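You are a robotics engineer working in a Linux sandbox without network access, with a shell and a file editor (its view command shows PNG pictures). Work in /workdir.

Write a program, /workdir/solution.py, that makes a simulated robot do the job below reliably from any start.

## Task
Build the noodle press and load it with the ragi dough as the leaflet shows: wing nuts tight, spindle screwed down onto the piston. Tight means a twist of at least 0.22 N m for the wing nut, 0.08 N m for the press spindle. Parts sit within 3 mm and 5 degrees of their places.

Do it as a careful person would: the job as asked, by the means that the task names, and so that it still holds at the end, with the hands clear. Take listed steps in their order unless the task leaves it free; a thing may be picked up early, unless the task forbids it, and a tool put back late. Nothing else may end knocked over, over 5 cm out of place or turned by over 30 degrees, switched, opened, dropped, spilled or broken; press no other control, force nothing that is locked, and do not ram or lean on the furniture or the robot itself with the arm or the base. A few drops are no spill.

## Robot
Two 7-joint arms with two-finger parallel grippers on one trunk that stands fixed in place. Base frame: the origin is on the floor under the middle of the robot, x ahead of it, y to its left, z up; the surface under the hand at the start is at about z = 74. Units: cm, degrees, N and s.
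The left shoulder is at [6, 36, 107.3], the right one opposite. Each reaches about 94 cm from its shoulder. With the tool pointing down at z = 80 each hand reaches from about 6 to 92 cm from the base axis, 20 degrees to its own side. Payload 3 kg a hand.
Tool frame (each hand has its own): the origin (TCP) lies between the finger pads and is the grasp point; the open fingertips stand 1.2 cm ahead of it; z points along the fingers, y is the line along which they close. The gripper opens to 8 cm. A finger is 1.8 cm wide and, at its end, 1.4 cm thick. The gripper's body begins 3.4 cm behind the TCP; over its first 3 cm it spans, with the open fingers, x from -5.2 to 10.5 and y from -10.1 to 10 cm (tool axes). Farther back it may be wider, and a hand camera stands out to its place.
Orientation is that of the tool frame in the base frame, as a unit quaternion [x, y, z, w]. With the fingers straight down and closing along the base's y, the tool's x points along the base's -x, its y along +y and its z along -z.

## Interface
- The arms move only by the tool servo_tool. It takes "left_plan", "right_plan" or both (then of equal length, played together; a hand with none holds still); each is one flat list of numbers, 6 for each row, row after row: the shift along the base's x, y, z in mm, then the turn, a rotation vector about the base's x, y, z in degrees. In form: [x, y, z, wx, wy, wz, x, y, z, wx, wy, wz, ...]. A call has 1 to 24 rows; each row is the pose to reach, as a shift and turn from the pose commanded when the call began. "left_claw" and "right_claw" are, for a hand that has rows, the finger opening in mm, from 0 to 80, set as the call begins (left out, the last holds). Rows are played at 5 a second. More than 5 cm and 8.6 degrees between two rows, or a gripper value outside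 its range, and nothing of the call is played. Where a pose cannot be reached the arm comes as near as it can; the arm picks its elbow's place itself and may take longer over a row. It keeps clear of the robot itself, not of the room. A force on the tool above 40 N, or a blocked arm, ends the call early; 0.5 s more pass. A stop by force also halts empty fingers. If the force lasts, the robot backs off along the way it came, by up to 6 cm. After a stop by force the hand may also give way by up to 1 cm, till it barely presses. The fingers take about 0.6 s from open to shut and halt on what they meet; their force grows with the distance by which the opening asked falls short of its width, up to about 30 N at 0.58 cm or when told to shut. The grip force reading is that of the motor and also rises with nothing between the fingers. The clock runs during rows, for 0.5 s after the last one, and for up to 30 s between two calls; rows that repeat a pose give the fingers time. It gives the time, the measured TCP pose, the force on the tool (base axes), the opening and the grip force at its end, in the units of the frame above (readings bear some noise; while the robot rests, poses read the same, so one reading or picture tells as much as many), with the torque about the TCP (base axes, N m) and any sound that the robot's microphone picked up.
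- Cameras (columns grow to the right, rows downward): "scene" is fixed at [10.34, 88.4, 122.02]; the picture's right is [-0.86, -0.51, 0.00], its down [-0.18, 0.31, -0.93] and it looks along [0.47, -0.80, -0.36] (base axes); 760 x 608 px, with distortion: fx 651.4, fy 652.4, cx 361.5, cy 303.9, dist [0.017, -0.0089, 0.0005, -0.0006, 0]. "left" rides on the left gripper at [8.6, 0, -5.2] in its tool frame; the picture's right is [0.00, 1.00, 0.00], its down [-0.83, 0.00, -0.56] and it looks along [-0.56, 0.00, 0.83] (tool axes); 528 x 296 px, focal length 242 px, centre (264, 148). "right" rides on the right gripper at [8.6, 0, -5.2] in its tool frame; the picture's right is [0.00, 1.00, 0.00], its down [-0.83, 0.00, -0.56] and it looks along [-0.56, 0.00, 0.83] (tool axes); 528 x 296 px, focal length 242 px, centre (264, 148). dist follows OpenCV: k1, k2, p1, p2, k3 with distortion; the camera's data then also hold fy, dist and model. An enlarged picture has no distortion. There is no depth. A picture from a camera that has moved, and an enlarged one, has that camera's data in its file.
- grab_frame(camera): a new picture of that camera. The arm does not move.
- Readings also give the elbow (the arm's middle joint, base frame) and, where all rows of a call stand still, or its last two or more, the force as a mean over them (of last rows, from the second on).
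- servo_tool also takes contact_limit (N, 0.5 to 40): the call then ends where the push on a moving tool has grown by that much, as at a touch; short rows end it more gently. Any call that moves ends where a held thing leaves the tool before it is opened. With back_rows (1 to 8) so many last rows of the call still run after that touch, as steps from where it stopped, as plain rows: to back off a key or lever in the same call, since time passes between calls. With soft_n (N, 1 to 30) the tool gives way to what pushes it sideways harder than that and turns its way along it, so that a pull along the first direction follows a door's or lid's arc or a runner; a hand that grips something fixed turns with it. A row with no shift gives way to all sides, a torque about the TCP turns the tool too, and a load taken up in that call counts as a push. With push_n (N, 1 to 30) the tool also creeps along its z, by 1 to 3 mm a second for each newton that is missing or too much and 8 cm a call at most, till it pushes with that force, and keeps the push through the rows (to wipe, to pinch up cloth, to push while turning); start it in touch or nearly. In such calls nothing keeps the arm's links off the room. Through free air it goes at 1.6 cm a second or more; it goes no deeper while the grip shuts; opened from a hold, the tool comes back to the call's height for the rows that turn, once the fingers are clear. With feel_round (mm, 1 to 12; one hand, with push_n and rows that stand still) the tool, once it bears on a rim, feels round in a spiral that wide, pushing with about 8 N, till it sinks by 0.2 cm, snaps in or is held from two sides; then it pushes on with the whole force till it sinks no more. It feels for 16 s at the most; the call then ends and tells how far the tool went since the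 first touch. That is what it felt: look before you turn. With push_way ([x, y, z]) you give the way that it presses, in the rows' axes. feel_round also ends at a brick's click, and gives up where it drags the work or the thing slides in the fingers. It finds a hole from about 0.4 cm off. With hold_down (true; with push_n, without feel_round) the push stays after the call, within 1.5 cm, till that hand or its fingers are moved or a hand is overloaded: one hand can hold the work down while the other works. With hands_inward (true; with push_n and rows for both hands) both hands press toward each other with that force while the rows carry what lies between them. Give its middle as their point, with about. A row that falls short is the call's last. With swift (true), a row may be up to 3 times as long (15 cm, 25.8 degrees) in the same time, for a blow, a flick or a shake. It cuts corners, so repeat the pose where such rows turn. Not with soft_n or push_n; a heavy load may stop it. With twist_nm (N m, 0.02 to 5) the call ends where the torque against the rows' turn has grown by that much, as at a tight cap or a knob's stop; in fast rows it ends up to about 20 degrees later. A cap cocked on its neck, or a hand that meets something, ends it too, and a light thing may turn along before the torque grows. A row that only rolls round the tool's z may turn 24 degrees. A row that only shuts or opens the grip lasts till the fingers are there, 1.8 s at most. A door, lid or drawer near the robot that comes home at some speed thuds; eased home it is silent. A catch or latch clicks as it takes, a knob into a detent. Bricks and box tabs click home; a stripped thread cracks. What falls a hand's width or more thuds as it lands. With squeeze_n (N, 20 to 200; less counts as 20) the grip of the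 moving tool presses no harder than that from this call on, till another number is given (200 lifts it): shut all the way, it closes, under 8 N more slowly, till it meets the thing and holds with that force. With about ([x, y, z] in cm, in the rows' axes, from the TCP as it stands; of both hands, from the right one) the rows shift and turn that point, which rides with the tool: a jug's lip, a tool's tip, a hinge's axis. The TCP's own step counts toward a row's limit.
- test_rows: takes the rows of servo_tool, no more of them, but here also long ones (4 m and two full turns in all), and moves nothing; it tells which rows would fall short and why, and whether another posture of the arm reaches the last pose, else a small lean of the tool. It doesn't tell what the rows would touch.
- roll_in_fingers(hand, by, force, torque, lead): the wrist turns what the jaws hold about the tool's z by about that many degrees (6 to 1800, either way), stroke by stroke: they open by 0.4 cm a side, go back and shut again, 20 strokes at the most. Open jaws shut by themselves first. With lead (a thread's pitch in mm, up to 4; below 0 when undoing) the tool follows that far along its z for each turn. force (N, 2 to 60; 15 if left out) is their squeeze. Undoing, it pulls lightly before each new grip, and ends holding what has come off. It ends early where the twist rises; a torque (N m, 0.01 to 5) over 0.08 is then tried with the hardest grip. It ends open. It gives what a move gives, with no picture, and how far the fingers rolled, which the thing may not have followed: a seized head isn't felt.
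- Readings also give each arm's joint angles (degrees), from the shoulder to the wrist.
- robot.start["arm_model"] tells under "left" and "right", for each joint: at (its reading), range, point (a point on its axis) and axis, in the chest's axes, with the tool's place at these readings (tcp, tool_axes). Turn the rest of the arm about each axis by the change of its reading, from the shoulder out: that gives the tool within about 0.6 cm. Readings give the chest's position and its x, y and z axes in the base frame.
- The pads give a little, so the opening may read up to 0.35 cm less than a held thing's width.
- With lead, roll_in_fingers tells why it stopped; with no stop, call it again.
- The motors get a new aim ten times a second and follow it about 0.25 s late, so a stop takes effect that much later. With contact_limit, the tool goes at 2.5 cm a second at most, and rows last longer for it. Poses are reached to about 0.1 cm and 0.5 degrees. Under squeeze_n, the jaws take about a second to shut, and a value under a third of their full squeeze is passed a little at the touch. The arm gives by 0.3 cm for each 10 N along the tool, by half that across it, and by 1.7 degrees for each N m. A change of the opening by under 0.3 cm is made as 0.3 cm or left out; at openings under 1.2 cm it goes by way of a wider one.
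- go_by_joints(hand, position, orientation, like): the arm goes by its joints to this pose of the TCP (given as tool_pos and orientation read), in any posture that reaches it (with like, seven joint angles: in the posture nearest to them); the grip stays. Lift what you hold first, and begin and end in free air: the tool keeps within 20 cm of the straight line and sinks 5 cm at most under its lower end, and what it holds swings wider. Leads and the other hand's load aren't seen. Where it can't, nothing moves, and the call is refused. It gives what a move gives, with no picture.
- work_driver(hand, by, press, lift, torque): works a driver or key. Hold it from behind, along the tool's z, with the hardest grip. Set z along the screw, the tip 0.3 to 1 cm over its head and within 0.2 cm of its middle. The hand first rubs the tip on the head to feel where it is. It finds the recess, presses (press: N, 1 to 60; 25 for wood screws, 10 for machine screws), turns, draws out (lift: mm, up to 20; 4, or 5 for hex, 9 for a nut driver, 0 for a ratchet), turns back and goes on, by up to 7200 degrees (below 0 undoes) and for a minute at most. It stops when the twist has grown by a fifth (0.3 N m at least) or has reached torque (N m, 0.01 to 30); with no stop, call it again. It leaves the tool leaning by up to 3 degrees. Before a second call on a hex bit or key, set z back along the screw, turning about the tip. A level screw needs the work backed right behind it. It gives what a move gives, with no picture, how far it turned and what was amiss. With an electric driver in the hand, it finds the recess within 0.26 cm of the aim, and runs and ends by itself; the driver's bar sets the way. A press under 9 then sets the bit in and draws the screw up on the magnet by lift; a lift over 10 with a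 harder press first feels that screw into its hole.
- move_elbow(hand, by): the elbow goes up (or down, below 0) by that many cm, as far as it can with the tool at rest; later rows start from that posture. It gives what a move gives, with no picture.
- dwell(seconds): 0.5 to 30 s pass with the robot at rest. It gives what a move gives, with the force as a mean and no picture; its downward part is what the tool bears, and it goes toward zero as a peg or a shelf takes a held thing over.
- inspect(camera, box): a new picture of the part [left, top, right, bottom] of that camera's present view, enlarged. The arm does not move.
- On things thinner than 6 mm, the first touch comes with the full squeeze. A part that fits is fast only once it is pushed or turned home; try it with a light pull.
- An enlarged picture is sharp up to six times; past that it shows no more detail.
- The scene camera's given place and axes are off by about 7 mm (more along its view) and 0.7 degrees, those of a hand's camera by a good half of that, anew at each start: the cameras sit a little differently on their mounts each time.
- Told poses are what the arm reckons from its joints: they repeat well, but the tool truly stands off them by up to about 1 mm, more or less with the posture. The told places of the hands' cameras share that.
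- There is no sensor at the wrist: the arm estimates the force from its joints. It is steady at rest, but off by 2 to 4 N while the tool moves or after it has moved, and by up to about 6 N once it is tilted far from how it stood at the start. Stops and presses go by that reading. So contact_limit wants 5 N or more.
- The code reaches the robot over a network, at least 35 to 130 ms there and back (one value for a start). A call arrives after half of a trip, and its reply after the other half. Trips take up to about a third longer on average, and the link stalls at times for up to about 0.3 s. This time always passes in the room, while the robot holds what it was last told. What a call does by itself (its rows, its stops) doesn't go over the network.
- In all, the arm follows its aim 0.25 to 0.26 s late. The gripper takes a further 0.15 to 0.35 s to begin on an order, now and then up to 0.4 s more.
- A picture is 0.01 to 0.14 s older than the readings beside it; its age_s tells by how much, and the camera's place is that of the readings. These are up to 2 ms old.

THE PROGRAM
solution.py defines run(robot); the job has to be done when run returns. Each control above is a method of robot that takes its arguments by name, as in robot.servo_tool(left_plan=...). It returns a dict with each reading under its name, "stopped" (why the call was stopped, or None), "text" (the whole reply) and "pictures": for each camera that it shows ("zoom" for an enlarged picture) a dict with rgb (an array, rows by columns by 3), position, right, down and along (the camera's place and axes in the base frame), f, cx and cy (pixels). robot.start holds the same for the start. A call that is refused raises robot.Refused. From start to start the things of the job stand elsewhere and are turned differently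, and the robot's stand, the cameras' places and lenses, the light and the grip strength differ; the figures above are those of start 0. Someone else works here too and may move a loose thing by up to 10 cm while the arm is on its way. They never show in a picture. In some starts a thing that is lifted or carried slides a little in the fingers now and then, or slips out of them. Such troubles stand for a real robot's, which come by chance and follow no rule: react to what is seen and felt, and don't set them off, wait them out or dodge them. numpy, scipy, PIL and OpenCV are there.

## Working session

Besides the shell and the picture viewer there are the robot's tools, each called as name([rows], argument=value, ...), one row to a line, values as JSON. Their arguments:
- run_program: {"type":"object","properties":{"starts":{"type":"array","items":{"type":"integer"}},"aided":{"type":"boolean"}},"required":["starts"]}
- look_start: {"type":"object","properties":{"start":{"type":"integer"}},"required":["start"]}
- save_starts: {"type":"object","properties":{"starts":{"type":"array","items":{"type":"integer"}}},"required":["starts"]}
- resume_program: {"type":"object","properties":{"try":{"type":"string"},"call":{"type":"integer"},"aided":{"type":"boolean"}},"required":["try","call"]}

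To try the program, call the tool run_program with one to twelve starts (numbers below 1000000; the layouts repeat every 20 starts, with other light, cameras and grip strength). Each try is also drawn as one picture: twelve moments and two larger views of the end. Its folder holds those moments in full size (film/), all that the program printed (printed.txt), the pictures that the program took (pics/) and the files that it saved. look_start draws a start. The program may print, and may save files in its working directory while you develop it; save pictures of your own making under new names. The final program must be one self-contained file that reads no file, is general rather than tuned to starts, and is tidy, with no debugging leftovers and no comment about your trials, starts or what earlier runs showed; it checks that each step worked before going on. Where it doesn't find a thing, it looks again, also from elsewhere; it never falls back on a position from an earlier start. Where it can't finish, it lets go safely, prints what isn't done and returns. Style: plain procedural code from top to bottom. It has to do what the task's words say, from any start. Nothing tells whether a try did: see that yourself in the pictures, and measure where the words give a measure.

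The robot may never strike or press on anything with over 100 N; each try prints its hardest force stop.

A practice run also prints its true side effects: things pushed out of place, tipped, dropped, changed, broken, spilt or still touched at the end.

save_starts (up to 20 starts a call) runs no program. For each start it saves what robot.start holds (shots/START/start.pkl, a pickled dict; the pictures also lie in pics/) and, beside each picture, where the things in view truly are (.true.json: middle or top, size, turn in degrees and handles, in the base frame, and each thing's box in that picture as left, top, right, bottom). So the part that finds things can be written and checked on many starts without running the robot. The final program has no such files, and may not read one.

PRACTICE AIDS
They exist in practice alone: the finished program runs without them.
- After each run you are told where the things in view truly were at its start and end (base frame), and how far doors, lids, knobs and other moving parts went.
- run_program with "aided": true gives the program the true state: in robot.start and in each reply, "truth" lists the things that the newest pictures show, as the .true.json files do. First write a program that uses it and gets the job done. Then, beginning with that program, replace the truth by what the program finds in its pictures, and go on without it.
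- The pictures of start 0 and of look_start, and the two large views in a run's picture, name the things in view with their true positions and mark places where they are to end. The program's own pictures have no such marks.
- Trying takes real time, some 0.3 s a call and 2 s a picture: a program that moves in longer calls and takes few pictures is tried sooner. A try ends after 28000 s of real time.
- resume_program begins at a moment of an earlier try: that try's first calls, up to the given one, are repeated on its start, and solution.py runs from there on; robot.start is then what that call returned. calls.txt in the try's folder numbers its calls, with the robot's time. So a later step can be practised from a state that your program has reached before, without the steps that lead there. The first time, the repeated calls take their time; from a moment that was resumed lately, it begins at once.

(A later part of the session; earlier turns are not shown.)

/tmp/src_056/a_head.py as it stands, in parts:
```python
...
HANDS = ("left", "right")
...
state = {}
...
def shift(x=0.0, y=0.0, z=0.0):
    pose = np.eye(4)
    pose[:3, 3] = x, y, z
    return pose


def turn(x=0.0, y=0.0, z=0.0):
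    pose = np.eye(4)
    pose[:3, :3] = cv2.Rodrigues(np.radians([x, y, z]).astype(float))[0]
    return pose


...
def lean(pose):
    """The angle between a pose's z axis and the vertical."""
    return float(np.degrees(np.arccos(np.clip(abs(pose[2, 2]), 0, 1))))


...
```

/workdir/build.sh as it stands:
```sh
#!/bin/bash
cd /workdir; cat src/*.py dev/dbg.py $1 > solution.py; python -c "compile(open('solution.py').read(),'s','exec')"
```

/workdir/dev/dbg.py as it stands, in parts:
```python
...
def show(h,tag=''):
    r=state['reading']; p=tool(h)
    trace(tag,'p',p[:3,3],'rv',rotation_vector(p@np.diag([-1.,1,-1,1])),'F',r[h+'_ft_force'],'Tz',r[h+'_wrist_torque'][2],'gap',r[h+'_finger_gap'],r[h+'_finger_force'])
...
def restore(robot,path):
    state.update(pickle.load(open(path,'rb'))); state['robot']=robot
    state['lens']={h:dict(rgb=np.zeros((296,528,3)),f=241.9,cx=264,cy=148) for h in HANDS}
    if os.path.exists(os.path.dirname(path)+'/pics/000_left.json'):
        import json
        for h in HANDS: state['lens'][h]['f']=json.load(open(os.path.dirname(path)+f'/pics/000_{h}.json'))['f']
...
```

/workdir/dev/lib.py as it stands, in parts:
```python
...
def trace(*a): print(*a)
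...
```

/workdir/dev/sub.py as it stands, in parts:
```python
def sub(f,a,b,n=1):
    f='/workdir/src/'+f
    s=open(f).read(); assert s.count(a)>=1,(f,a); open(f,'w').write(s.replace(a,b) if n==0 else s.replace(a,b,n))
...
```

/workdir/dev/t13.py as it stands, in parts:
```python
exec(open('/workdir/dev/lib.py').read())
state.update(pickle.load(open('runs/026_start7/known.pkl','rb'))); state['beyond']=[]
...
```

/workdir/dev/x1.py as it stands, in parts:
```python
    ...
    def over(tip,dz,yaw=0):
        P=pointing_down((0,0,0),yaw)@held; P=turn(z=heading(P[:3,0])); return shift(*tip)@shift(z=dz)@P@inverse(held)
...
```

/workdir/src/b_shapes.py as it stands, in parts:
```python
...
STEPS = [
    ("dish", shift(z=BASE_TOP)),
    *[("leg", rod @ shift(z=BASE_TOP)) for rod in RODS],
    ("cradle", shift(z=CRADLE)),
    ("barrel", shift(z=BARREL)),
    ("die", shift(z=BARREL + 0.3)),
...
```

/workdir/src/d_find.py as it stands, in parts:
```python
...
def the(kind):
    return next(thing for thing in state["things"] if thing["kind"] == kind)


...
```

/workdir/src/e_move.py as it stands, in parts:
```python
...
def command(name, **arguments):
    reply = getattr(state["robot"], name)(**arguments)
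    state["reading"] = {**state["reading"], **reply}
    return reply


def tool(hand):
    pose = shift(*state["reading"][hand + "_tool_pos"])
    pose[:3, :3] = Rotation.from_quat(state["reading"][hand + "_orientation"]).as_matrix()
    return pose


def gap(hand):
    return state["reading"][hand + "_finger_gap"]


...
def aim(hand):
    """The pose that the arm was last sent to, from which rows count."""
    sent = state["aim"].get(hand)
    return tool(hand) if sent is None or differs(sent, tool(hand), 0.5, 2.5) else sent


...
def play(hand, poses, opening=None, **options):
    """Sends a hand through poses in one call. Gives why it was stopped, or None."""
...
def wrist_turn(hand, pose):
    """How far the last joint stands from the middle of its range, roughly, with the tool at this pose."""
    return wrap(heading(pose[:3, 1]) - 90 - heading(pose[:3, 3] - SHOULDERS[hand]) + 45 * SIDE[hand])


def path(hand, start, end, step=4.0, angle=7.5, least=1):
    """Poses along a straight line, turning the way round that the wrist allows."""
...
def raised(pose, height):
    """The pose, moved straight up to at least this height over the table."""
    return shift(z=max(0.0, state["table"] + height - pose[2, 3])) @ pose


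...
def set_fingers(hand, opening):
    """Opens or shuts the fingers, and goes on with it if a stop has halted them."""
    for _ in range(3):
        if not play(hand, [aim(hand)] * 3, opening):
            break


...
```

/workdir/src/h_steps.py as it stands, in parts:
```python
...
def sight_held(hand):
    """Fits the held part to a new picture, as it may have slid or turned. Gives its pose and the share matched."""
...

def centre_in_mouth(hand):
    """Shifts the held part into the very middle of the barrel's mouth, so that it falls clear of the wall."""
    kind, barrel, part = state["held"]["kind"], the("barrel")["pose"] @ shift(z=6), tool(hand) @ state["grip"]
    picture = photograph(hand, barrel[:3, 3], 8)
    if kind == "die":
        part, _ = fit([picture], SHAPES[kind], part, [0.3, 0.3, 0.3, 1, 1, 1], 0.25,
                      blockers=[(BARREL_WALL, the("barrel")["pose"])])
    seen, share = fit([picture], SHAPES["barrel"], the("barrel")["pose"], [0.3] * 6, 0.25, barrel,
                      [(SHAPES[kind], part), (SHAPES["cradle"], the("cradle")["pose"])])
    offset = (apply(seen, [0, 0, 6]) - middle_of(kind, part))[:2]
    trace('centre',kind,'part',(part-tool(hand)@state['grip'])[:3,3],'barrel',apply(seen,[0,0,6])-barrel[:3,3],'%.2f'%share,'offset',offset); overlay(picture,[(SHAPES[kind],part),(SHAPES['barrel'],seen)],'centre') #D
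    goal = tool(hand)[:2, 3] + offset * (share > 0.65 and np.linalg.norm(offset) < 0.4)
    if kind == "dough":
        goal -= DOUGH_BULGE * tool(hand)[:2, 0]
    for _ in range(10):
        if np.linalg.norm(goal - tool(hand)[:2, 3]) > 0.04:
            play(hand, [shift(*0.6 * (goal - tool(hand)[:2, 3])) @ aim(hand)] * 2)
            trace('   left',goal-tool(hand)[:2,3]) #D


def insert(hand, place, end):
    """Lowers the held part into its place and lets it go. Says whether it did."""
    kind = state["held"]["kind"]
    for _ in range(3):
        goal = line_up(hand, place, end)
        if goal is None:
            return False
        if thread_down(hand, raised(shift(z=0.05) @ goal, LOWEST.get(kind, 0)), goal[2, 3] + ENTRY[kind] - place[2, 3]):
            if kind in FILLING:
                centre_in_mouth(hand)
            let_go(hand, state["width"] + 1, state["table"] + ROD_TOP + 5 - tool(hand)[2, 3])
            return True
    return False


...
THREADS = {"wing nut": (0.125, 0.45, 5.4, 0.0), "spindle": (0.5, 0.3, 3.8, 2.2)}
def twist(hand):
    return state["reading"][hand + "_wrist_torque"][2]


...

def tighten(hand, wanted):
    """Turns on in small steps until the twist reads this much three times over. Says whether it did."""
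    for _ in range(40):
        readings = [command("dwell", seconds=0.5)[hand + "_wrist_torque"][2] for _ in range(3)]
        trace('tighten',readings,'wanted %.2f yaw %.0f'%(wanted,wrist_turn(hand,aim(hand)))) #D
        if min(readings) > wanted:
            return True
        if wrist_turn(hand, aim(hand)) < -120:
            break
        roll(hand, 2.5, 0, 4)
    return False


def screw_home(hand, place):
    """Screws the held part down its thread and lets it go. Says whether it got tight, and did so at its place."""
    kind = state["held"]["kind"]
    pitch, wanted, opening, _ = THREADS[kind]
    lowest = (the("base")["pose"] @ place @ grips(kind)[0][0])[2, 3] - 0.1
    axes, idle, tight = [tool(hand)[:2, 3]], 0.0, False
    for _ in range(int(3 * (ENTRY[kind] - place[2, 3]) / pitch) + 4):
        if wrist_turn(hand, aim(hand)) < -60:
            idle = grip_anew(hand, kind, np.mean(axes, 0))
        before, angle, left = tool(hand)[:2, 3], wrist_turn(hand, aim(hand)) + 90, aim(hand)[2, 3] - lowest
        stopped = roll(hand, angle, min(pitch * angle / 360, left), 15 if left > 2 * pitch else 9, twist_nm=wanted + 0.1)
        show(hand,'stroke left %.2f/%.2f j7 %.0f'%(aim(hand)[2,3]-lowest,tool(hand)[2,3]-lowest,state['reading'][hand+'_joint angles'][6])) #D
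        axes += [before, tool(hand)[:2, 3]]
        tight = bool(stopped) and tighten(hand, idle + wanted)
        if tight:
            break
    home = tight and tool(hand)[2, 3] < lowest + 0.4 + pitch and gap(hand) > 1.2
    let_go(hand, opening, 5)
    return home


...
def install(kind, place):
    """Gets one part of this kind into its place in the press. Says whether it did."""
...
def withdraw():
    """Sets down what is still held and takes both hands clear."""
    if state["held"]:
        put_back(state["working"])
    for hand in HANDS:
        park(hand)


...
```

```bash
cd /workdir && cat > dev/x24.py <<'EOF'
def run(robot):
    state.update(robot=robot, reading=robot.start, table=74.0, things=[], aim={}, beyond=[], working=None, held=None, mount={hand: np.eye(4) for hand in HANDS})
    hand=min(HANDS,key=lambda h: tool(h)[2,3])
    def tr(tag):
        raw=command('inspect',camera=hand,box=[132,74,396,222])
        show(hand,tag+' %s'%[ (t['name'][:6],t['centre'],t.get('yaw'),t.get('tilt'),t.get('foot_top_z')) for t in raw.get('truth',[]) if t['name'] in('head plate','press base')])
    tr('start')
    set_fingers(hand,4.4); tr('open'); set_fingers(hand,0); tr('shut')
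    goal=raised(shift(z=-5)@tool(hand),16.39)
    for angle in (0.4,0.8,1.2,1.6):
        for s in (1,-1):
            play(hand,[goal@turn(z=s*angle)]*2); tr('rock %.1f'%(s*angle))
    play(hand,[goal]*2); tr('mid')
    set_fingers(hand,4.4); tr('open')
EOF
./build.sh dev/x24.py; grep -n "left_claw\|right_claw" runs/056_start105/calls.txt | head -0; tail -5 runs/056_start105/calls.txt | cut -c1-200; sed -n 1,3p runs/056_start105/calls.txt | cut -c1-200
```

```text
680 966.1 s dwell
681 967.7 s servo_tool
682 969.1 s servo_tool
683 970.7 s servo_tool
684 973.8 s go_by_joints
1 1.2 s servo_tool
2 4.5 s go_by_joints
3 5.4 s servo_tool
```

resume_program(try="053_start63", call=466, aided=true)

```text
start 63: the program ran to its end; ended at 677 s after 25 calls; force stops 0; side effects: none; picture: runs/058_start63/film.png
truly, at the start (base frame, cm): press base middle [46.2, 8.8, 82.0], turned -89.0 degrees; steel noodle dish middle [39.6, 24.8, 75.2], turned 8.0 degrees; barrel cradle middle [56.0, 31.5, 75.8], turned -80.0 degrees; head plate middle [68.0, 50.1, 75.0], turned 26.0 degrees; press barrel middle [34.8, -20.7, 77.0], turned -18.0 degrees; noodle die middle [43.3, -8.6, 74.6], turned -71.0 degrees; ragi dough middle [33.5, -10.0, 75.9], turned -90.0 degrees; brass piston middle [68.0, -25.6, 75.6], turned -158.0 degrees; black press leg middle [61.3, -6.8, 76.7], turned -98.0 degrees; steel press sleeve middle [27.3, 1.5, 77.1], turned -88.0 degrees; black press leg middle [68.0, -12.7, 76.7], turned 173.0 degrees; steel press sleeve middle [42.3, -27.8, 77.1], turned 29.0 degrees; black press leg middle [31.6, 1.9, 76.7], turned -22.0 degrees; steel press sleeve middle [55.6, -7.6, 77.1], turned -71.0 degrees; wing nut middle [63.8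, 4.0, 74.9], turned -67.0 degrees; wing nut middle [33.4, -2.6, 74.9], turned -10.0 degrees
truly, at the end (base frame, cm): press base middle [46.2, 8.8, 82.0], turned -89.0 degrees; steel noodle dish middle [46.2, 8.9, 77.0], turned 40.0 degrees; barrel cradle middle [47.9, 8.9, 81.7], turned -89.0 degrees; head plate middle [45.3, 10.3, 89.3], turned 31.0 degrees; press barrel middle [46.2, 8.9, 83.9], turned 12.0 degrees; noodle die middle [46.2, 8.8, 81.8], turned -57.0 degrees; brass piston middle [46.2, 8.8, 86.1], turned -127.0 degrees; black press leg middle [42.6, 14.7, 78.5], turned -95.0 degrees; steel press sleeve middle [42.9, 2.9, 85.2], turned -69.0 degrees; black press leg middle [52.9, 9.0, 78.5], turned -167.0 degrees; steel press sleeve middle [53.0, 9.0, 85.2], turned 63.0 degrees; black press leg middle [42.9, 2.8, 78.5], turned -2.0 degrees; steel press sleeve middle [42.6, 14.7, 85.2], turned -59.0 degrees; wing nut middle [63.8, 4.0, 74.9], turned -67.0 degrees; wing nut middle [33.4, -2.6, 74.9], turned -10.0 degrees; wing nut middle [62.6, -16.5, 74.9], turned -59.0 degrees
```

resume_program(try="054_start77", call=469, aided=true)

```text
start 77: the program ran to its end; ended at 654 s after 25 calls; force stops 0; side effects: press head is still touched; picture: runs/059_start77/film.png
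truly, at the start (base frame, cm): press base middle [59.9, 14.3, 82.0], turned -87.0 degrees; steel noodle dish middle [41.0, 28.4, 75.2], turned -61.0 degrees; barrel cradle middle [65.5, 34.7, 75.8], turned -69.0 degrees; head plate middle [72.1, 63.5, 75.0], turned 75.0 degrees; press barrel middle [75.5, -18.4, 77.0], turned -122.0 degrees; noodle die middle [60.0, -26.1, 74.6], turned 55.0 degrees; ragi dough middle [41.0, 0.7, 75.9], turned -106.0 degrees; brass piston middle [48.8, -14.6, 75.6], turned -42.0 degrees; black press leg middle [36.0, -10.3, 76.7], turned -91.0 degrees; steel press sleeve middle [52.2, 0.0, 77.1], turned -119.0 degrees; black press leg middle [36.5, 16.4, 76.7], turned -169.0 degrees; steel press sleeve middle [47.0, 9.6, 77.1], turned 129.0 degrees; black press leg middle [54.0, -7.0, 76.7], turned -85.0 degrees; steel press sleeve middle [71.7, 1.5, 77.1], turned 27.0 degrees; wing nut middle [64.2, 0.5, 74.9], turned 159.0 degrees; wing nut middle [61.1, -8.8, 74.9], turned 132.0 degrees
truly, at the end (base frame, cm): press base middle [59.9, 14.3, 82.0], turned -87.0 degrees; steel noodle dish middle [59.9, 14.3, 77.0], turned -44.0 degrees; barrel cradle middle [61.6, 14.4, 81.7], turned -87.0 degrees; head plate middle [58.9, 15.7, 89.3], turned 33.0 degrees; press barrel middle [59.9, 14.3, 83.9], turned -76.0 degrees; brass piston middle [59.8, 14.3, 86.1], turned -13.0 degrees; black press leg middle [66.7, 14.8, 78.5], turned -63.0 degrees; steel press sleeve middle [66.7, 14.7, 85.2], turned -61.0 degrees; black press leg middle [56.8, 8.2, 78.5], turned -161.0 degrees; steel press sleeve middle [56.8, 8.2, 85.2], turned 133.0 degrees; black press leg middle [56.2, 20.0, 78.5], turned -48.0 degrees; steel press sleeve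 middle [56.2, 20.0, 85.2], turned 38.0 degrees; wing nut middle [64.2, 0.5, 74.9], turned 159.0 degrees; wing nut middle [61.1, -8.8, 74.9], turned 132.0 degrees; wing nut middle [75.6, -7.8, 74.9], turned 80.0 degrees; press spindle middle [49.0, 48.3, 79.0], turned -30.0 degrees
```

resume_program(try="054_start74", call=475, aided=true)

```text
start 74: the program ran to its end; ended at 680 s after 25 calls; force stops 1, the hardest at 40 N; side effects: press head is still touched; picture: runs/060_start74/film.png
truly, at the start (base frame, cm): press base middle [59.3, 1.4, 82.0], turned -90.0 degrees; steel noodle dish middle [47.5, 19.8, 75.2], turned 10.0 degrees; barrel cradle middle [64.4, 23.4, 75.8], turned -59.0 degrees; head plate middle [64.3, 44.1, 75.0], turned -109.0 degrees; press barrel middle [70.3, -29.7, 77.0], turned -66.0 degrees; noodle die middle [49.8, -34.1, 74.6], turned 171.0 degrees; ragi dough middle [45.1, -15.3, 75.9], turned -95.0 degrees; brass piston middle [44.6, -6.1, 75.6], turned -113.0 degrees; black press leg middle [38.4, 12.7, 76.7], turned -126.0 degrees; steel press sleeve middle [64.7, -15.9, 77.1], turned -107.0 degrees; black press leg middle [48.1, -27.8, 76.7], turned -91.0 degrees; steel press sleeve middle [55.8, -16.6, 77.1], turned -15.0 degrees; black press leg middle [47.3, -23.0, 76.7], turned -134.0 degrees; steel press sleeve middle [54.1, -25.6, 77.1], turned 48.0 degrees; wing nut middle [36.3, -3.8, 74.9], turned 96.0 degrees; wing nut middle [71.5, 4.2, 74.9], turned -110.0 degrees
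truly, at the end (base frame, cm): press base middle [59.3, 1.4, 82.0], turned -90.0 degrees; steel noodle dish middle [59.4, 1.3, 77.0], turned 57.0 degrees; barrel cradle middle [61.0, 1.4, 81.7], turned -91.0 degrees; head plate middle [58.5, -0.1, 89.3], turned 150.0 degrees; press barrel middle [59.2, 1.4, 83.9], turned -6.0 degrees; brass piston middle [59.3, 1.4, 86.1], turned -98.0 degrees; black press leg middle [55.9, -4.5, 78.5], turned -152.0 degrees; steel press sleeve middle [55.9, 7.3, 85.2], turned -78.0 degrees; black press leg middle [66.2, 1.4, 78.5], turned -127.0 degrees; steel press sleeve middle [55.9, -4.5, 85.2], turned -25.0 degrees; black press leg middle [56.0, 7.3, 78.5], turned -110.0 degrees; steel press sleeve middle [66.1, 1.4, 85.2], turned 63.0 degrees; wing nut middle [36.3, -3.8, 74.9], turned 96.0 degrees; wing nut middle [71.5, 4.2, 74.9], turned -110.0 degrees; wing nut middle [42.2, -23.5, 74.9], turned 83.0 degrees; press spindle middle [48.9, 34.9, 79.0], turned -77.0 degrees
```

```bash
cd /workdir && for r in 058_start63 059_start77 060_start74; do echo == $r; cut -c1-260 runs/$r/trace.txt | sed -e "s/'press ', \[[^]]*\], //" -e "s/'head p', //"; done
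```

```text
== 058_start63
[1 661] start [(-89.0, 0, [74.0, 89.9]), ([45.3, 10.3, 89.6], 31.0, 2, [88.3, 90.9])] p [46.17  8.9  90.76] rv [ -0.8    0.34 -12.86] F [2.3, -0.8, 1.9] Tz 0.34 gap 3.32 29.9
[3 663] open [(-89.0, 0, [74.0, 89.9]), ([45.3, 10.3, 89.5], 31.0, 3, [88.0, 90.9])] p [46.16  8.91 90.75] rv [ -0.8    0.34 -12.74] F [0.6, 1.2, -0.4] Tz 0.11 gap 4.44 0.0
[5 665] shut [(-89.0, 0, [74.0, 89.9]), ([45.3, 10.3, 89.5], 31.0, 3, [88.0, 90.9])] p [46.16  8.92 90.75] rv [ -0.92   0.46 -12.74] F [0.7, 1.3, -0.3] Tz 0.14 gap 3.32 30.4
[7 666] rock 0.4 [(-89.0, 0, [74.0, 89.9]), ([45.3, 10.3, 89.5], 31.0, 3, [88.0, 90.9])] p [46.18  8.89 90.74] rv [ -0.92   0.   -12.97] F [-1.5, 0.6, 12.2] Tz 0.37 gap 3.32 30.2
[9 667] rock -0.4 [(-89.0, 0, [74.0, 89.9]), ([45.3, 10.3, 89.5], 31.0, 3, [88.0, 90.9])] p [46.18  8.89 90.73] rv [ -0.69   0.   -12.86] F [-1.3, 0.5, 12.3] Tz 0.21 gap 3.32 29.7
[11 668] rock 0.8 [(-89.0, 0, [74.0, 89.9]), ([45.3, 10.3, 89.5], 31.0, 3, [88.0, 90.9])] p [46.19  8.89 90.72] rv [ -1.03   0.   -13.1 ] F [-1.7, -0.2, 12.2] Tz 0.51 gap 3.32 29.8
[13 669] rock -0.8 [(-89.0, 0, [74.0, 89.9]), ([45.3, 10.3, 89.5], 31.0, 3, [88.0, 90.9])] p [46.2   8.89 90.7 ] rv [ -0.92   0.11 -12.06] F [-1.0, -0.2, 9.8] Tz 0.21 gap 3.32 30.0
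[15 670] rock 1.2 [(-89.0, 0, [74.0, 89.9]), ([45.3, 10.3, 89.5], 31.0, 3, [88.0, 90.9])] p [46.2   8.88 90.68] rv [ -0.8   -0.46 -13.44] F [-0.8, -1.0, 9.4] Tz 0.48 gap 3.32 29.2
[17 671] rock -1.2 [(-89.0, 0, [74.0, 89.9]), ([45.3, 10.3, 89.5], 31.0, 3, [88.0, 90.9])] p [46.21  8.88 90.66] rv [ -0.57   0.11 -11.93] F [-0.4, -0.3, 10.3] Tz 0.01 gap 3.32 30.0
[19 672] rock 1.6 [(-89.0, 0, [74.0, 89.9]), ([45.3, 10.3, 89.5], 31.0, 3, [88.0, 90.9])] p [46.24  8.88 90.63] rv [ -1.03   0.   -13.67] F [0.2, -0.9, 10.0] Tz 0.54 gap 3.32 30.2
[21 674] rock -1.6 [(-89.0, 0, [74.0, 89.9]), ([45.3, 10.3, 89.3], 31.0, 0, [88.3, 90.3])] p [46.14  8.93 90.62] rv [ -0.92  -0.23 -11.59] F [3.1, -0.2, 2.8] Tz 0.25 gap 3.32 29.8
[23 675] mid [(-89.0, 0, [74.0, 89.9]), ([45.3, 10.3, 89.3], 31.0, 0, [88.3, 90.3])] p [46.15  8.89 90.39] rv [  0.    -0.23 -12.17] F [1.6, -2.7, 4.5] Tz 0.57 gap 3.32 30.1
[25 677] open [(-89.0, 0, [74.0, 89.9]), ([45.3, 10.3, 89.3], 31.0, 0, [88.3, 90.3])] p [46.14  8.88 90.38] rv [  0.    -0.11 -12.06] F [0.9, 1.2, 0.5] Tz 0.16 gap 4.4 0.0
== 059_start77
[1 640] start [(-87.0, 0, [74.0, 89.9]), ([58.9, 15.8, 89.5], 34.0, 3, [88.0, 90.9])] p [59.89 14.35 90.6 ] rv [  1.04  -0.93 -26.71] F [-2.0, 0.5, 1.2] Tz 0.2 gap 3.37 41.9
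[3 642] open [(-87.0, 0, [74.0, 89.9]), ([58.9, 15.8, 89.5], 34.0, 3, [88.0, 90.9])] p [59.89 14.35 90.61] rv [  0.81  -0.81 -26.71] F [-0.9, 0.7, 1.2] Tz 0.18 gap 4.36 0.1
[5 644] shut [(-87.0, 0, [74.0, 89.9]), ([58.9, 15.8, 89.5], 34.0, 3, [88.0, 90.9])] p [59.89 14.35 90.6 ] rv [  0.81  -0.81 -26.71] F [-1.2, 0.8, 1.7] Tz 0.23 gap 3.37 41.8
[7 645] rock 0.4 [(-87.0, 0, [74.0, 89.9]), ([58.9, 15.8, 89.3], 34.0, 0, [88.3, 90.3])] p [59.93 14.33 90.4 ] rv [  0.35  -0.81 -27.18] F [0.8, -0.2, 4.6] Tz 0.21 gap 3.37 42.4
[9 646] rock -0.4 [(-87.0, 0, [74.0, 89.9]), ([58.9, 15.8, 89.3], 34.0, 0, [88.3, 90.3])] p [59.93 14.32 90.4 ] rv [  0.23  -0.69 -27.07] F [0.9, 0.6, 4.9] Tz -0.24 gap 3.37 41.8
[11 647] rock 0.8 [(-87.0, 0, [74.0, 89.9]), ([58.9, 15.8, 89.3], 34.0, 0, [88.3, 90.3])] p [59.93 14.31 90.4 ] rv [  0.23  -0.69 -27.41] F [0.4, -0.2, 5.2] Tz 0.32 gap 3.37 42.5
[13 648] rock -0.8 [(-87.0, 0, [74.0, 89.9]), ([58.9, 15.8, 89.3], 34.0, 0, [88.3, 90.3])] p [59.93 14.32 90.4 ] rv [  0.23  -0.58 -26.82] F [0.3, 1.1, 4.9] Tz -0.29 gap 3.37 42.0
[15 649] rock 1.2 [(-87.0, 0, [74.0, 89.9]), ([59.0, 15.7, 89.3], 33.0, 0, [88.3, 90.3])] p [59.95 14.31 90.39] rv [  0.35  -0.81 -27.66] F [1.4, 1.9, 4.8] Tz 0.19 gap 3.37 41.5
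[17 650] rock -1.2 [(-87.0, 0, [74.0, 89.9]), ([58.9, 15.8, 89.3], 34.0, 0, [88.3, 90.3])] p [59.92 14.33 90.38] rv [  0.12  -0.81 -26.35] F [2.2, 1.8, 4.8] Tz -0.39 gap 3.37 41.9
[19 651] rock 1.6 [(-87.0, 0, [74.0, 89.9]), ([59.0, 15.8, 89.3], 33.0, 0, [88.3, 90.3])] p [59.94 14.31 90.38] rv [  0.12  -0.58 -27.66] F [2.3, 1.3, 5.1] Tz 0.25 gap 3.37 42.4
[21 652] rock -1.6 [(-87.0, 0, [74.0, 89.9]), ([58.9, 15.8, 89.3], 34.0, 0, [88.3, 90.3])] p [59.89 14.34 90.37] rv [  0.23  -0.69 -25.65] F [1.5, 0.9, 4.4] Tz -0.27 gap 3.37 41.7
[23 653] mid [(-87.0, 0, [74.0, 89.9]), ([59.0, 15.8, 89.3], 33.0, 0, [88.3, 90.3])] p [59.92 14.33 90.37] rv [  0.35  -0.46 -26.49] F [2.4, 1.2, 4.2] Tz 0.11 gap 3.37 41.9
[25 654] open [(-87.0, 0, [74.0, 89.9]), ([58.9, 15.7, 89.3], 33.0, 0, [88.3, 90.3])] p [59.93 14.38 90.36] rv [  0.35  -0.81 -26.35] F [1.2, 2.4, 4.3] Tz 0.0 gap 4.36 0.0
== 060_start74
[1 664] start [(-90.0, 0, [74.0, 89.9]), ([58.5, -0.1, 89.5], 150.0, 3, [88.0, 90.9])] p [59.33  1.3  90.62] rv [  0.24  -0.6  -61.49] F [3.5, -2.2, 0.4] Tz -0.13 gap 3.29 43.9
[3 667] open [(-90.0, 0, [74.0, 89.9]), ([58.5, -0.1, 89.5], 150.0, 3, [88.0, 90.9])] p [59.33  1.3  90.63] rv [  0.12  -0.6  -61.49] F [0.8, 0.0, 0.5] Tz 0.16 gap 4.37 0.0
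[5 668] shut [(-90.0, 0, [74.0, 89.9]), ([58.5, -0.1, 89.5], 150.0, 3, [88.0, 90.9])] p [59.33  1.3  90.63] rv [  0.12  -0.6  -61.49] F [0.7, -0.2, 0.5] Tz 0.16 gap 3.29 44.3
[7 670] rock 0.4 [(-90.0, 0, [74.0, 89.9]), ([58.5, -0.1, 89.5], 150.0, 3, [88.0, 90.9])] p [59.33  1.31 90.62] rv [ -0.12  -0.96 -61.69] F [2.7, -2.0, 7.3] Tz 0.07 gap 3.29 44.0
[9 671] rock -0.4 [(-90.0, 0, [74.0, 89.9]), ([58.5, -0.1, 89.5], 150.0, 3, [88.0, 90.9])] p [59.33  1.31 90.62] rv [ -0.24  -0.96 -61.69] F [2.2, -1.6, 7.5] Tz -0.37 gap 3.29 44.4
[11 672] rock 0.8 [(-90.0, 0, [74.0, 89.9]), ([58.5, -0.1, 89.5], 150.0, 3, [88.0, 90.9])] p [59.33  1.31 90.62] rv [ -0.24  -0.96 -61.69] F [2.3, -2.0, 7.9] Tz 0.13 gap 3.29 43.6
[13 673] rock -0.8 [(-90.0, 0, [74.0, 89.9]), ([58.5, -0.1, 89.5], 150.0, 3, [88.0, 90.9])] p [59.33  1.32 90.62] rv [ -0.24  -0.96 -61.59] F [3.0, -1.2, 7.7] Tz -0.73 gap 3.29 44.0
[15 674] rock 1.2 [(-90.0, 0, [74.0, 89.9]), ([58.5, -0.1, 89.5], 150.0, 3, [88.0, 90.9])] p [59.33  1.31 90.62] rv [ -0.36  -1.08 -62.  ] F [1.7, -1.2, 7.8] Tz 0.24 gap 3.27 43.4
[17 675] rock -1.2 [(-90.0, 0, [74.0, 89.9]), ([58.5, -0.1, 89.5], 150.0, 3, [88.0, 90.9])] p [59.34  1.32 90.62] rv [ -0.36  -0.96 -61.59] F [1.6, 0.5, 8.5] Tz -0.74 gap 3.29 43.6
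[19 676] rock 1.6 [(-90.0, 0, [74.0, 89.9]), ([58.5, -0.1, 89.3], 150.0, 0, [88.3, 90.3])] p [59.33  1.36 90.38] rv [ -0.6   -0.96 -63.09] F [0.7, -0.9, 5.9] Tz -0.17 gap 3.24 43.1
[21 677] rock -1.6 [(-90.0, 0, [74.0, 89.9]), ([58.5, -0.1, 89.3], 151.0, 0, [88.3, 90.3])] p [59.35  1.33 90.37] rv [ -0.48  -0.84 -60.92] F [0.9, 0.7, 6.8] Tz -0.63 gap 3.29 44.0
[23 678] mid [(-90.0, 0, [74.0, 89.9]), ([58.5, -0.1, 89.3], 150.0, 0, [88.3, 90.3])] p [59.35  1.33 90.37] rv [ -0.48  -0.84 -60.92] F [0.8, 0.2, 4.7] Tz 0.2 gap 3.29 44.1
[25 680] open [(-90.0, 0, [74.0, 89.9]), ([58.5, -0.1, 89.3], 150.0, 0, [88.3, 90.3])] p [59.34  1.33 90.36] rv [ -0.48  -0.84 -60.92] F [1.0, 0.8, 4.3] Tz 0.18 gap 4.39 0.1
```

```bash
cd /workdir && python - <<'EOF'
import sys
sys.path.insert(0,'/workdir/dev')
from sub import *
sub('h_steps.py','''def insert(hand, place, end):
''','''def rock_down(hand, goal):
    """Bears on the held head plate and turns it to and fro, till no arm of it is caught on the step in a rod."""
    for angle in (1, 2, 2, 3, 3, 4):
        play(hand, [shift(z=-0.1) @ goal @ turn(z=way * angle) for way in (1, 1, -1, -1, 0, 0)])
        show(hand,'rocked %d %.2f'%(angle,tool(hand)[2,3]-goal[2,3])) #D
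        trace('plate lean %.2f'%lean(sight_held(hand)[0])) #D
        if tool(hand)[2, 3] < goal[2, 3] + 0.15 and lean(sight_held(hand)[0]) < 1:
            break


def insert(hand, place, end):
''')
sub('h_steps.py','''                centre_in_mouth(hand)
            let_go''','''                centre_in_mouth(hand)
            if kind == "head plate":
                rock_down(hand, goal)
            let_go''')
sub('h_steps.py','''def tighten(hand, wanted):
    """Turns on in small steps until the twist reads this much three times over. Says whether it did."""
    for _ in range(40):
        readings = [command("dwell", seconds=0.5)[hand + "_wrist_torque"][2] for _ in range(3)]
        trace('tighten',readings,'wanted %.2f yaw %.0f'%(wanted,wrist_turn(hand,aim(hand)))) #D
        if min(readings) > wanted:
            return True
''','''def tighten(hand, kind, idle):
    """Turns on in small steps until the twist is reached. Says whether it was.

    The twist reading drifts with every move, so only that much of it counts which goes when the fingers open.
    """
    wanted, opening = THREADS[kind][1:3]
    for _ in range(40):
        readings = [command("dwell", seconds=0.5)[hand + "_wrist_torque"][2] for _ in range(3)]
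        trace('tighten',readings,'idle %.2f yaw %.0f'%(idle,wrist_turn(hand,aim(hand)))) #D
        if min(readings) > idle + wanted:
            set_fingers(hand, opening)
            idle = twist(hand)
            trace('tighten open %.2f true %.2f'%(idle,np.mean(readings)-idle)) #D
            if np.mean(readings) > idle + 0.9 * wanted:
                return True
            set_fingers(hand, 0)
''')
sub('h_steps.py','tight = bool(stopped) and tighten(hand, idle + wanted)','tight = bool(stopped) and tighten(hand, kind, idle)')
sub('h_steps.py','home = tight and tool(hand)[2, 3] < lowest + 0.4 + pitch and gap(hand) > 1.2','home = tight and tool(hand)[2, 3] < lowest + 0.4 + pitch')
EOF
cat > dev/x25.py <<'EOF'
def run(robot):
    import glob
    x=robot.start['left_tool_pos'],robot.start['right_tool_pos']
    best=None
    for d in ('053_start63','054_start74','054_start77'):
        restore(robot,'/workdir/runs/%s/s11.pkl'%d)
        t=[t for t in robot.start['truth'] if t['name']=='press base']
        b=the('base')['pose']
        e=min(np.linalg.norm(np.array(p[:2])-b[:2,3]) for p in x)
        if best is None or e<best[0]: best=(e,d)
    restore(robot,'/workdir/runs/%s/s11.pkl'%best[1]); state['reading']={**state['reading'],**robot.start}; state['aim']={}; state['beyond']=[]
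    for t in state['things']: t.setdefault('missed',[])
    for k in range(11,16):
        trace('RESULT',best[1],STEPS[k][0],install(*STEPS[k]))
    withdraw()
EOF
sed -i "s/        t=\[t for t in robot.start.*//" dev/x25.py; grep -n "^STEPS" -A14 src/b_shapes.py >/dev/null; grep -n "def restore" -A12 dev/*.py | head -30; grep -n "save(" src/*.py
```

```text
dev/dbg.py:21:def restore(robot,path):
dev/dbg.py-22-    state.update(pickle.load(open(path,'rb'))); state['robot']=robot
dev/dbg.py-23-    state['lens']={h:dict(rgb=np.zeros((296,528,3)),f=241.9,cx=264,cy=148) for h in HANDS}
dev/dbg.py-24-    if os.path.exists(os.path.dirname(path)+'/pics/000_left.json'):
dev/dbg.py-25-        import json
dev/dbg.py-26-        for h in HANDS: state['lens'][h]['f']=json.load(open(os.path.dirname(path)+f'/pics/000_{h}.json'))['f']
dev/dbg.py-27-def overlay(pic,items,name,blockers=()):
dev/dbg.py-28-    im=cv2.resize(pic['rgb'][:,:,::-1],None,fx=2,fy=2,interpolation=cv2.INTER_CUBIC).copy()
dev/dbg.py-29-    for form,pose in items:
dev/dbg.py-30-        P,_,_,_,good=edge_equations(pic,form,pose,0.05,[b for b in [*items,*blockers] if b[1] is not pose])
dev/dbg.py-31-        for u,g in zip(project(pic,P)[0],good):
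dev/dbg.py-32-            cv2.circle(im,(int((u[0]*2-.5)*16),int((u[1]*2-.5)*16)),14,(0,255,0) if g else (0,0,255),-1,cv2.LINE_AA,4)
dev/dbg.py-33-    cv2.imwrite('o%04d_%s.jpg'%(state['calls'],name.replace(' ','_')),im)
src/h_steps.py:650:            save('known') #D
src/h_steps.py:653:                save('s%02d'%(16-len(left))); trace('=====',17-len(left),left[0][0] if left else 'end') #D
```

```bash
cd /workdir && sed -i "s/range(11,16)/range(12,17)/" dev/x25.py && ./build.sh dev/x25.py && tail -18 solution.py | head -3
```

```text
            if len(old)>=n and not (held and held['kind']==NAMES.get(t.get('name'))) and not (state['things'] and np.linalg.norm(c[:2]-the('base')['pose'][:2,3])<8): trace('MOVED',key,c,t.get('tilt'),'was',old[:3])
            old.append(c)
    return r
```

resume_program(try="053_start63", call=437, aided=true)

```text
start 63: the program ran to its end; ended at 1544 s after 594 calls; force stops 0; side effects: none; picture: runs/061_start63/film.png
truly, at the start (base frame, cm): press base middle [46.2, 8.8, 82.0], turned -89.0 degrees; steel noodle dish middle [39.6, 24.8, 75.2], turned 8.0 degrees; barrel cradle middle [56.0, 31.5, 75.8], turned -80.0 degrees; head plate middle [68.0, 50.1, 75.0], turned 26.0 degrees; press barrel middle [34.8, -20.7, 77.0], turned -18.0 degrees; noodle die middle [43.3, -8.6, 74.6], turned -71.0 degrees; ragi dough middle [33.5, -10.0, 75.9], turned -90.0 degrees; brass piston middle [68.0, -25.6, 75.6], turned -158.0 degrees; black press leg middle [61.3, -6.8, 76.7], turned -98.0 degrees; steel press sleeve middle [27.3, 1.5, 77.1], turned -88.0 degrees; black press leg middle [68.0, -12.7, 76.7], turned 173.0 degrees; steel press sleeve middle [42.3, -27.8, 77.1], turned 29.0 degrees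; black press leg middle [31.6, 1.9, 76.7], turned -22.0 degrees; steel press sleeve middle [55.6, -7.6, 77.1], turned -71.0 degrees; wing nut middle [63.8, 4.0, 74.9], turned -67.0 degrees; wing nut middle [33.4, -2.6, 74.9], turned -10.0 degrees
truly, at the end (base frame, cm): press base middle [46.1, 8.8, 82.0], turned -89.0 degrees; steel noodle dish middle [46.2, 8.9, 77.0], turned 40.0 degrees; barrel cradle middle [47.9, 8.9, 81.7], turned -89.0 degrees; head plate middle [45.2, 10.3, 89.3], turned 31.0 degrees; press barrel middle [46.2, 8.9, 83.9], turned 12.0 degrees; brass piston middle [46.1, 8.8, 86.1], turned -127.0 degrees; black press leg middle [42.6, 14.7, 78.5], turned -96.0 degrees; steel press sleeve middle [42.9, 2.9, 85.2], turned -69.0 degrees; black press leg middle [52.9, 9.0, 78.5], turned -167.0 degrees; steel press sleeve middle [53.0, 9.0, 85.2], turned 63.0 degrees; black press leg middle [42.8, 2.8, 78.5], turned -2.0 degrees; steel press sleeve middle [42.6, 14.7, 85.2], turned -60.0 degrees; wing nut middle [42.6, 14.6, 90.2], turned -17.0 degrees; wing nut middle [42.9, 2.9, 90.1], turned -36.0 degrees; wing nut middle [52.9, 9.0, 90.2], turned -14.0 degrees; press spindle middle [46.1, 8.8, 92.1], turned 41.0 degrees
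```

resume_program(try="054_start74", call=449, aided=true)

```text
start 74: the program ran to its end; ended at 1660 s after 677 calls; force stops 1, the hardest at 40 N; side effects: none; picture: runs/062_start74/film.png
truly, at the start (base frame, cm): press base middle [59.3, 1.4, 82.0], turned -90.0 degrees; steel noodle dish middle [47.5, 19.8, 75.2], turned 10.0 degrees; barrel cradle middle [64.4, 23.4, 75.8], turned -59.0 degrees; head plate middle [64.3, 44.1, 75.0], turned -109.0 degrees; press barrel middle [70.3, -29.7, 77.0], turned -66.0 degrees; noodle die middle [49.8, -34.1, 74.6], turned 171.0 degrees; ragi dough middle [45.1, -15.3, 75.9], turned -95.0 degrees; brass piston middle [44.6, -6.1, 75.6], turned -113.0 degrees; black press leg middle [38.4, 12.7, 76.7], turned -126.0 degrees; steel press sleeve middle [64.7, -15.9, 77.1], turned -107.0 degrees; black press leg middle [48.1, -27.8, 76.7], turned -91.0 degrees; steel press sleeve middle [55.8, -16.6, 77.1], turned -15.0 degrees; black press leg middle [47.3, -23.0, 76.7], turned -134.0 degrees; steel press sleeve middle [54.1, -25.6, 77.1], turned 48.0 degrees; wing nut middle [36.3, -3.8, 74.9], turned 96.0 degrees; wing nut middle [71.5, 4.2, 74.9], turned -110.0 degrees
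truly, at the end (base frame, cm): press base middle [59.3, 1.4, 82.0], turned -91.0 degrees; steel noodle dish middle [59.3, 1.3, 77.0], turned 56.0 degrees; barrel cradle middle [61.0, 1.4, 81.7], turned -91.0 degrees; head plate middle [58.4, 0.0, 89.3], turned 150.0 degrees; press barrel middle [59.2, 1.5, 83.9], turned -7.0 degrees; brass piston middle [59.3, 1.5, 86.1], turned -98.0 degrees; black press leg middle [55.8, -4.4, 78.5], turned -153.0 degrees; steel press sleeve middle [55.9, 7.4, 85.2], turned -79.0 degrees; black press leg middle [66.1, 1.4, 78.5], turned -127.0 degrees; steel press sleeve middle [55.8, -4.4, 85.2], turned -25.0 degrees; black press leg middle [56.0, 7.4, 78.5], turned -110.0 degrees; steel press sleeve middle [66.1, 1.3, 85.2], turned 62.0 degrees; wing nut middle [66.1, 1.3, 90.2], turned 169.0 degrees; wing nut middle [56.0, 7.4, 90.2], turned 166.0 degrees; wing nut middle [55.8, -4.4, 90.1], turned 131.0 degrees; press spindle middle [59.3, 1.5, 92.1], turned 42.0 degrees
```

resume_program(try="054_start77", call=445, aided=true)

```text
start 77: the program ran to its end; ended at 1538 s after 604 calls; force stops 0; side effects: none; picture: runs/063_start77/film.png
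truly, at the start (base frame, cm): press base middle [59.9, 14.3, 82.0], turned -87.0 degrees; steel noodle dish middle [41.0, 28.4, 75.2], turned -61.0 degrees; barrel cradle middle [65.5, 34.7, 75.8], turned -69.0 degrees; head plate middle [72.1, 63.5, 75.0], turned 75.0 degrees; press barrel middle [75.5, -18.4, 77.0], turned -122.0 degrees; noodle die middle [60.0, -26.1, 74.6], turned 55.0 degrees; ragi dough middle [41.0, 0.7, 75.9], turned -106.0 degrees; brass piston middle [48.8, -14.6, 75.6], turned -42.0 degrees; black press leg middle [36.0, -10.3, 76.7], turned -91.0 degrees; steel press sleeve middle [52.2, 0.0, 77.1], turned -119.0 degrees; black press leg middle [36.5, 16.4, 76.7], turned -169.0 degrees; steel press sleeve middle [47.0, 9.6, 77.1], turned 129.0 degrees; black press leg middle [54.0, -7.0, 76.7], turned -85.0 degrees; steel press sleeve middle [71.7, 1.5, 77.1], turned 27.0 degrees; wing nut middle [64.2, 0.5, 74.9], turned 159.0 degrees; wing nut middle [61.1, -8.8, 74.9], turned 132.0 degrees
truly, at the end (base frame, cm): press base middle [59.8, 14.4, 82.0], turned -87.0 degrees; steel noodle dish middle [59.9, 14.3, 77.0], turned -44.0 degrees; barrel cradle middle [61.6, 14.4, 81.7], turned -88.0 degrees; head plate middle [58.9, 15.8, 89.3], turned 33.0 degrees; press barrel middle [59.8, 14.3, 83.9], turned -76.0 degrees; brass piston middle [59.7, 14.3, 86.1], turned -13.0 degrees; black press leg middle [66.6, 14.7, 78.5], turned -63.0 degrees; steel press sleeve middle [66.6, 14.6, 85.2], turned -62.0 degrees; black press leg middle [56.7, 8.3, 78.5], turned -162.0 degrees; steel press sleeve middle [56.8, 8.3, 85.2], turned 132.0 degrees; black press leg middle [56.2, 20.1, 78.5], turned -49.0 degrees; steel press sleeve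 middle [56.2, 20.1, 85.2], turned 38.0 degrees; wing nut middle [56.7, 8.3, 90.1], turned 139.0 degrees; wing nut middle [66.6, 14.7, 90.2], turned 174.0 degrees; wing nut middle [56.2, 20.1, 90.1], turned 172.0 degrees; press spindle middle [59.8, 14.4, 92.1], turned 53.0 degrees
```

```bash
cd /workdir && for r in 061_start63 062_start74 063_start77; do echo == $r; grep -E "down |rocked|plate lean|seated head|tighten open|RESULT|STOP.*force" runs/$r/trace.txt | cut -c1-150; done; grep tighten runs/062_start74/trace.txt | cut -c1-100 | head -60
```

```text
== 061_start63
[459 645] STOP stopped in row 11 (left hand): the force on the tool changed by as much as was asked; the commanded 
[461 647] down 0.00 p [46.29  8.77 90.52] rv [ -0.34  -0.57 -13.21] F [2.6, -0.3, -4.9] Tz 0.27 gap 3.32 29.5
[462 649] rocked 1 -0.01 p [46.27  8.74 90.46] rv [ -0.23  -0.34 -13.33] F [1.0, 1.6, -2.6] Tz 0.13 gap 3.32 29.5
[463 649] plate lean 0.20
[467 652] seated head plate   0.01  -0.05  -0.07 rv [ 0.01  0.04 -0.53] 0.92
[467 652] RESULT 053_start63 head plate True
[479 671] STOP stopped in row 7 (right hand): the force on the tool changed by as much as was asked; the commanded 
[489 684] STOP stopped in row 9 (right hand): the force on the tool changed by as much as was asked; the commanded 
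[515 722] STOP stopped in row 7 (left hand): the force on the tool changed by as much as was asked; the commanded p
[516 723] STOP stopped in row 5 (left hand): the force on the tool changed by as much as was asked; the commanded p
[605 878] tighten open 0.10 true 0.42
[607 881] RESULT 053_start63 wing nut True
[628 914] STOP stopped in row 7 (right hand): the force on the tool changed by as much as was asked; the commanded 
[647 938] STOP stopped in row 6 (right hand): the force on the tool changed by as much as was asked; the commanded 
[673 976] STOP stopped in row 7 (left hand): the force on the tool changed by as much as was asked; the commanded p
[674 978] STOP stopped in row 5 (left hand): the force on the tool changed by as much as was asked; the commanded p
[779 1148] tighten open 0.02 true 0.49
[781 1150] RESULT 053_start63 wing nut True
[793 1170] STOP stopped in row 7 (right hand): the force on the tool changed by as much as was asked; the commanded 
[804 1186] STOP stopped in row 8 (right hand): the force on the tool changed by as much as was asked; the commanded 
[825 1214] STOP stopped in row 8 (right hand): the force on the tool changed by as much as was asked; the commanded 
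[947 1407] tighten open 0.16 true 0.64
[949 1410] RESULT 053_start63 wing nut True
[971 1440] STOP stopped in row 8 (left hand): the force on the tool changed by as much as was asked; the commanded p
[1027 1537] tighten open -0.03 true 0.84
[1029 1539] RESULT 053_start63 spindle True
== 062_start74
[474 666] down 0.09 p [59.39  1.31 90.57] rv [ -0.24   0.12 -60.26] F [1.4, 0.6, -2.1] Tz -0.02 gap 3.29 43.9
[475 668] rocked 1 -0.00 p [59.36  1.32 90.43] rv [ -0.12   0.12 -60.26] F [2.4, -1.2, -1.7] Tz -0.03 gap 3.29 43.8
[476 668] plate lean 0.09
[480 671] seated head plate   0.03   0.02  -0.03 rv [0.19 0.03 0.33] 0.91
[480 671] RESULT 054_start74 head plate True
[500 706] STOP stopped in row 6 (left hand): the force on the tool changed by as much as was asked; the commanded p
[521 740] STOP stopped in row 9 (left hand): the force on the tool changed by as much as was asked; the commanded p
[545 773] STOP stopped in row 7 (left hand): the force on the tool changed by as much as was asked; the commanded p
[699 995] tighten open 0.17 true 0.44
[701 998] RESULT 054_start74 wing nut True
[719 1025] STOP stopped in row 7 (left hand): the force on the tool changed by as much as was asked; the commanded p
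[729 1037] STOP stopped in row 7 (left hand): the force on the tool changed by as much as was asked; the commanded p
[739 1050] STOP stopped in row 7 (left hand): the force on the tool changed by as much as was asked; the commanded p
[760 1076] STOP stopped in row 8 (left hand): the force on the tool changed by as much as was asked; the commanded p
[866 1250] tighten open 0.07 true 0.61
[868 1252] RESULT 054_start74 wing nut True
[890 1288] STOP stopped in row 8 (right hand): the force on the tool changed by as much as was asked; the commanded 
[912 1317] STOP stopped in row 7 (right hand): the force on the tool changed by as much as was asked; the commanded 
[1022 1495] tighten open -0.28 true 0.60
[1024 1498] RESULT 054_start74 wing nut True
[1048 1530] STOP stopped in row 9 (left hand): the force on the tool changed by as much as was asked; the commanded p
[1104 1634] tighten open 0.15 true 0.22
[1122 1653] tighten open 0.17 true 0.30
[1124 1656] RESULT 054_start74 spindle True
== 063_start77
[467 639] STOP stopped in row 6 (left hand): the force on the tool changed by as much as was asked; the commanded p
[468 640] STOP stopped in row 5 (left hand): the force on the tool changed by as much as was asked; the commanded p
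[473 654] down 0.14 p [59.82 14.39 90.58] rv [  0.12  -0.58 -26.96] F [3.7, -0.8, -1.0] Tz -0.14 gap 3.37 41.6
[474 656] rocked 1 0.02 p [59.81 14.37 90.41] rv [  0.35  -0.35 -26.71] F [4.7, -0.8, -0.8] Tz 0.16 gap 3.37 42.2
[475 656] plate lean 0.25
[479 659] seated head plate  -0.06   0.04  -0.03 rv [ 0.07 -0.   -0.05] 0.88
[479 659] RESULT 054_start77 head plate True
[498 685] STOP stopped in row 9 (left hand): the force on the tool changed by as much as was asked; the commanded p
[521 713] STOP stopped in row 7 (left hand): the force on the tool changed by as much as was asked; the commanded p
[611 869] tighten open 0.19 true 0.39
[625 884] tighten open 0.23 true 0.69
[627 886] RESULT 054_start77 wing nut True
[649 918] STOP stopped in row 6 (right hand): the force on the tool changed by as much as was asked; the commanded 
[670 949] STOP stopped in row 6 (right hand): the force on the tool changed by as much as was asked; the commanded 
[671 950] STOP stopped in row 5 (right hand): the force on the tool changed by as much as was asked; the commanded 
[697 987] STOP stopped in row 8 (left hand): the force on the tool changed by as much as was asked; the commanded p
[698 989] STOP stopped in row 4 (left hand): the force on the tool changed by as much as was asked; the commanded p
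[795 1145] tighten open 0.17 true 0.54
[797 1148] RESULT 054_start77 wing nut True
[815 1171] STOP stopped in row 8 (left hand): the force on the tool changed by as much as was asked; the commanded p
[825 1184] STOP stopped in row 7 (left hand): the force on the tool changed by as much as was asked; the commanded p
[836 1202] STOP stopped in row 6 (left hand): the force on the tool changed by as much as was asked; the commanded p
[861 1236] STOP stopped in row 7 (right hand): the force on the tool changed by as much as was asked; the commanded 
[862 1237] STOP stopped in row 5 (right hand): the force on the tool changed by as much as was asked; the commanded 
[963 1404] tighten open -0.08 true 0.97
[965 1407] RESULT 054_start77 wing nut True
[989 1438] STOP stopped in row 7 (left hand): the force on the tool changed by as much as was asked; the commanded p
[1045 1531] tighten open 0.04 true 0.59
[1047 1534] RESULT 054_start77 spindle True
[626 920] tighten [0.05, 0.14, 0.13] idle -0.03 yaw 73
[630 924] tighten [0.25, 0.19, 0.25] idle -0.03 yaw 71
[634 928] tighten [0.37, 0.35, 0.23] idle -0.03 yaw 68
[638 933] tighten [0.43, 0.27, 0.23] idle -0.03 yaw 66
[642 937] tighten [0.27, 0.12, 0.29] idle -0.03 yaw 63
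[646 941] tighten [0.17, 0.15, 0.12] idle -0.03 yaw 61
[650 945] tighten [0.16, 0.07, 0.1] idle -0.03 yaw 58
[654 949] tighten [0.0, 0.05, -0.14] idle -0.03 yaw 56
[658 953] tighten [0.04, 0.05, 0.14] idle -0.03 yaw 53
[662 957] tighten [0.04, -0.06, 0.09] idle -0.03 yaw 51
[666 961] tighten [-0.08, 0.02, -0.11] idle -0.03 yaw 48
[670 965] tighten [-0.07, -0.05, -0.06] idle -0.03 yaw 46
[674 969] tighten [0.1, 0.21, 0.18] idle -0.03 yaw 43
[678 973] tighten [0.38, 0.09, 0.18] idle -0.03 yaw 41
[682 977] tighten [0.31, 0.04, 0.25] idle -0.03 yaw 38
[686 981] tighten [0.15, 0.41, 0.09] idle -0.03 yaw 36
[690 985] tighten [0.37, 0.33, 0.22] idle -0.03 yaw 33
[694 989] tighten [0.53, 0.48, 0.35] idle -0.03 yaw 31
[698 993] tighten [0.78, 0.5, 0.56] idle -0.03 yaw 28
[699 995] tighten open 0.17 true 0.44
[841 1224] tighten [0.0, -0.11, 0.03] idle -0.03 yaw 39
[845 1228] tighten [-0.13, -0.04, 0.03] idle -0.03 yaw 36
[849 1232] tighten [0.22, 0.07, 0.01] idle -0.03 yaw 34
[853 1236] tighten [0.56, 0.35, 0.3] idle -0.03 yaw 31
[857 1240] tighten [0.4, 0.35, 0.29] idle -0.03 yaw 29
[861 1244] tighten [0.59, 0.41, 0.3] idle -0.03 yaw 26
[865 1248] tighten [0.8, 0.62, 0.62] idle -0.03 yaw 24
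[866 1250] tighten open 0.07 true 0.61
[993 1465] tighten [-0.3, -0.26, -0.23] idle -0.25 yaw 34
[997 1469] tighten [-0.38, -0.33, -0.35] idle -0.25 yaw 32
[1001 1473] tighten [-0.09, -0.11, -0.19] idle -0.25 yaw 29
[1005 1477] tighten [0.38, 0.22, -0.01] idle -0.25 yaw 27
[1009 1482] tighten [0.51, 0.1, 0.08] idle -0.25 yaw 24
[1013 1486] tighten [0.07, 0.14, -0.04] idle -0.25 yaw 22
[1017 1490] tighten [0.22, 0.25, 0.12] idle -0.25 yaw 19
[1021 1494] tighten [0.27, 0.35, 0.33] idle -0.25 yaw 17
[1022 1495] tighten open -0.28 true 0.60
[1099 1628] tighten [0.08, 0.08, 0.08] idle 0.05 yaw -61
[1103 1632] tighten [0.37, 0.37, 0.36] idle 0.05 yaw -63
[1104 1634] tighten open 0.15 true 0.22
[1109 1639] tighten [0.43, 0.42, 0.41] idle 0.15 yaw -66
[1113 1644] tighten [0.44, 0.41, 0.41] idle 0.15 yaw -68
[1117 1648] tighten [0.31, 0.31, 0.32] idle 0.15 yaw -71
[1121 1652] tighten [0.48, 0.46, 0.46] idle 0.15 yaw -73
[1122 1653] tighten open 0.17 true 0.30
```

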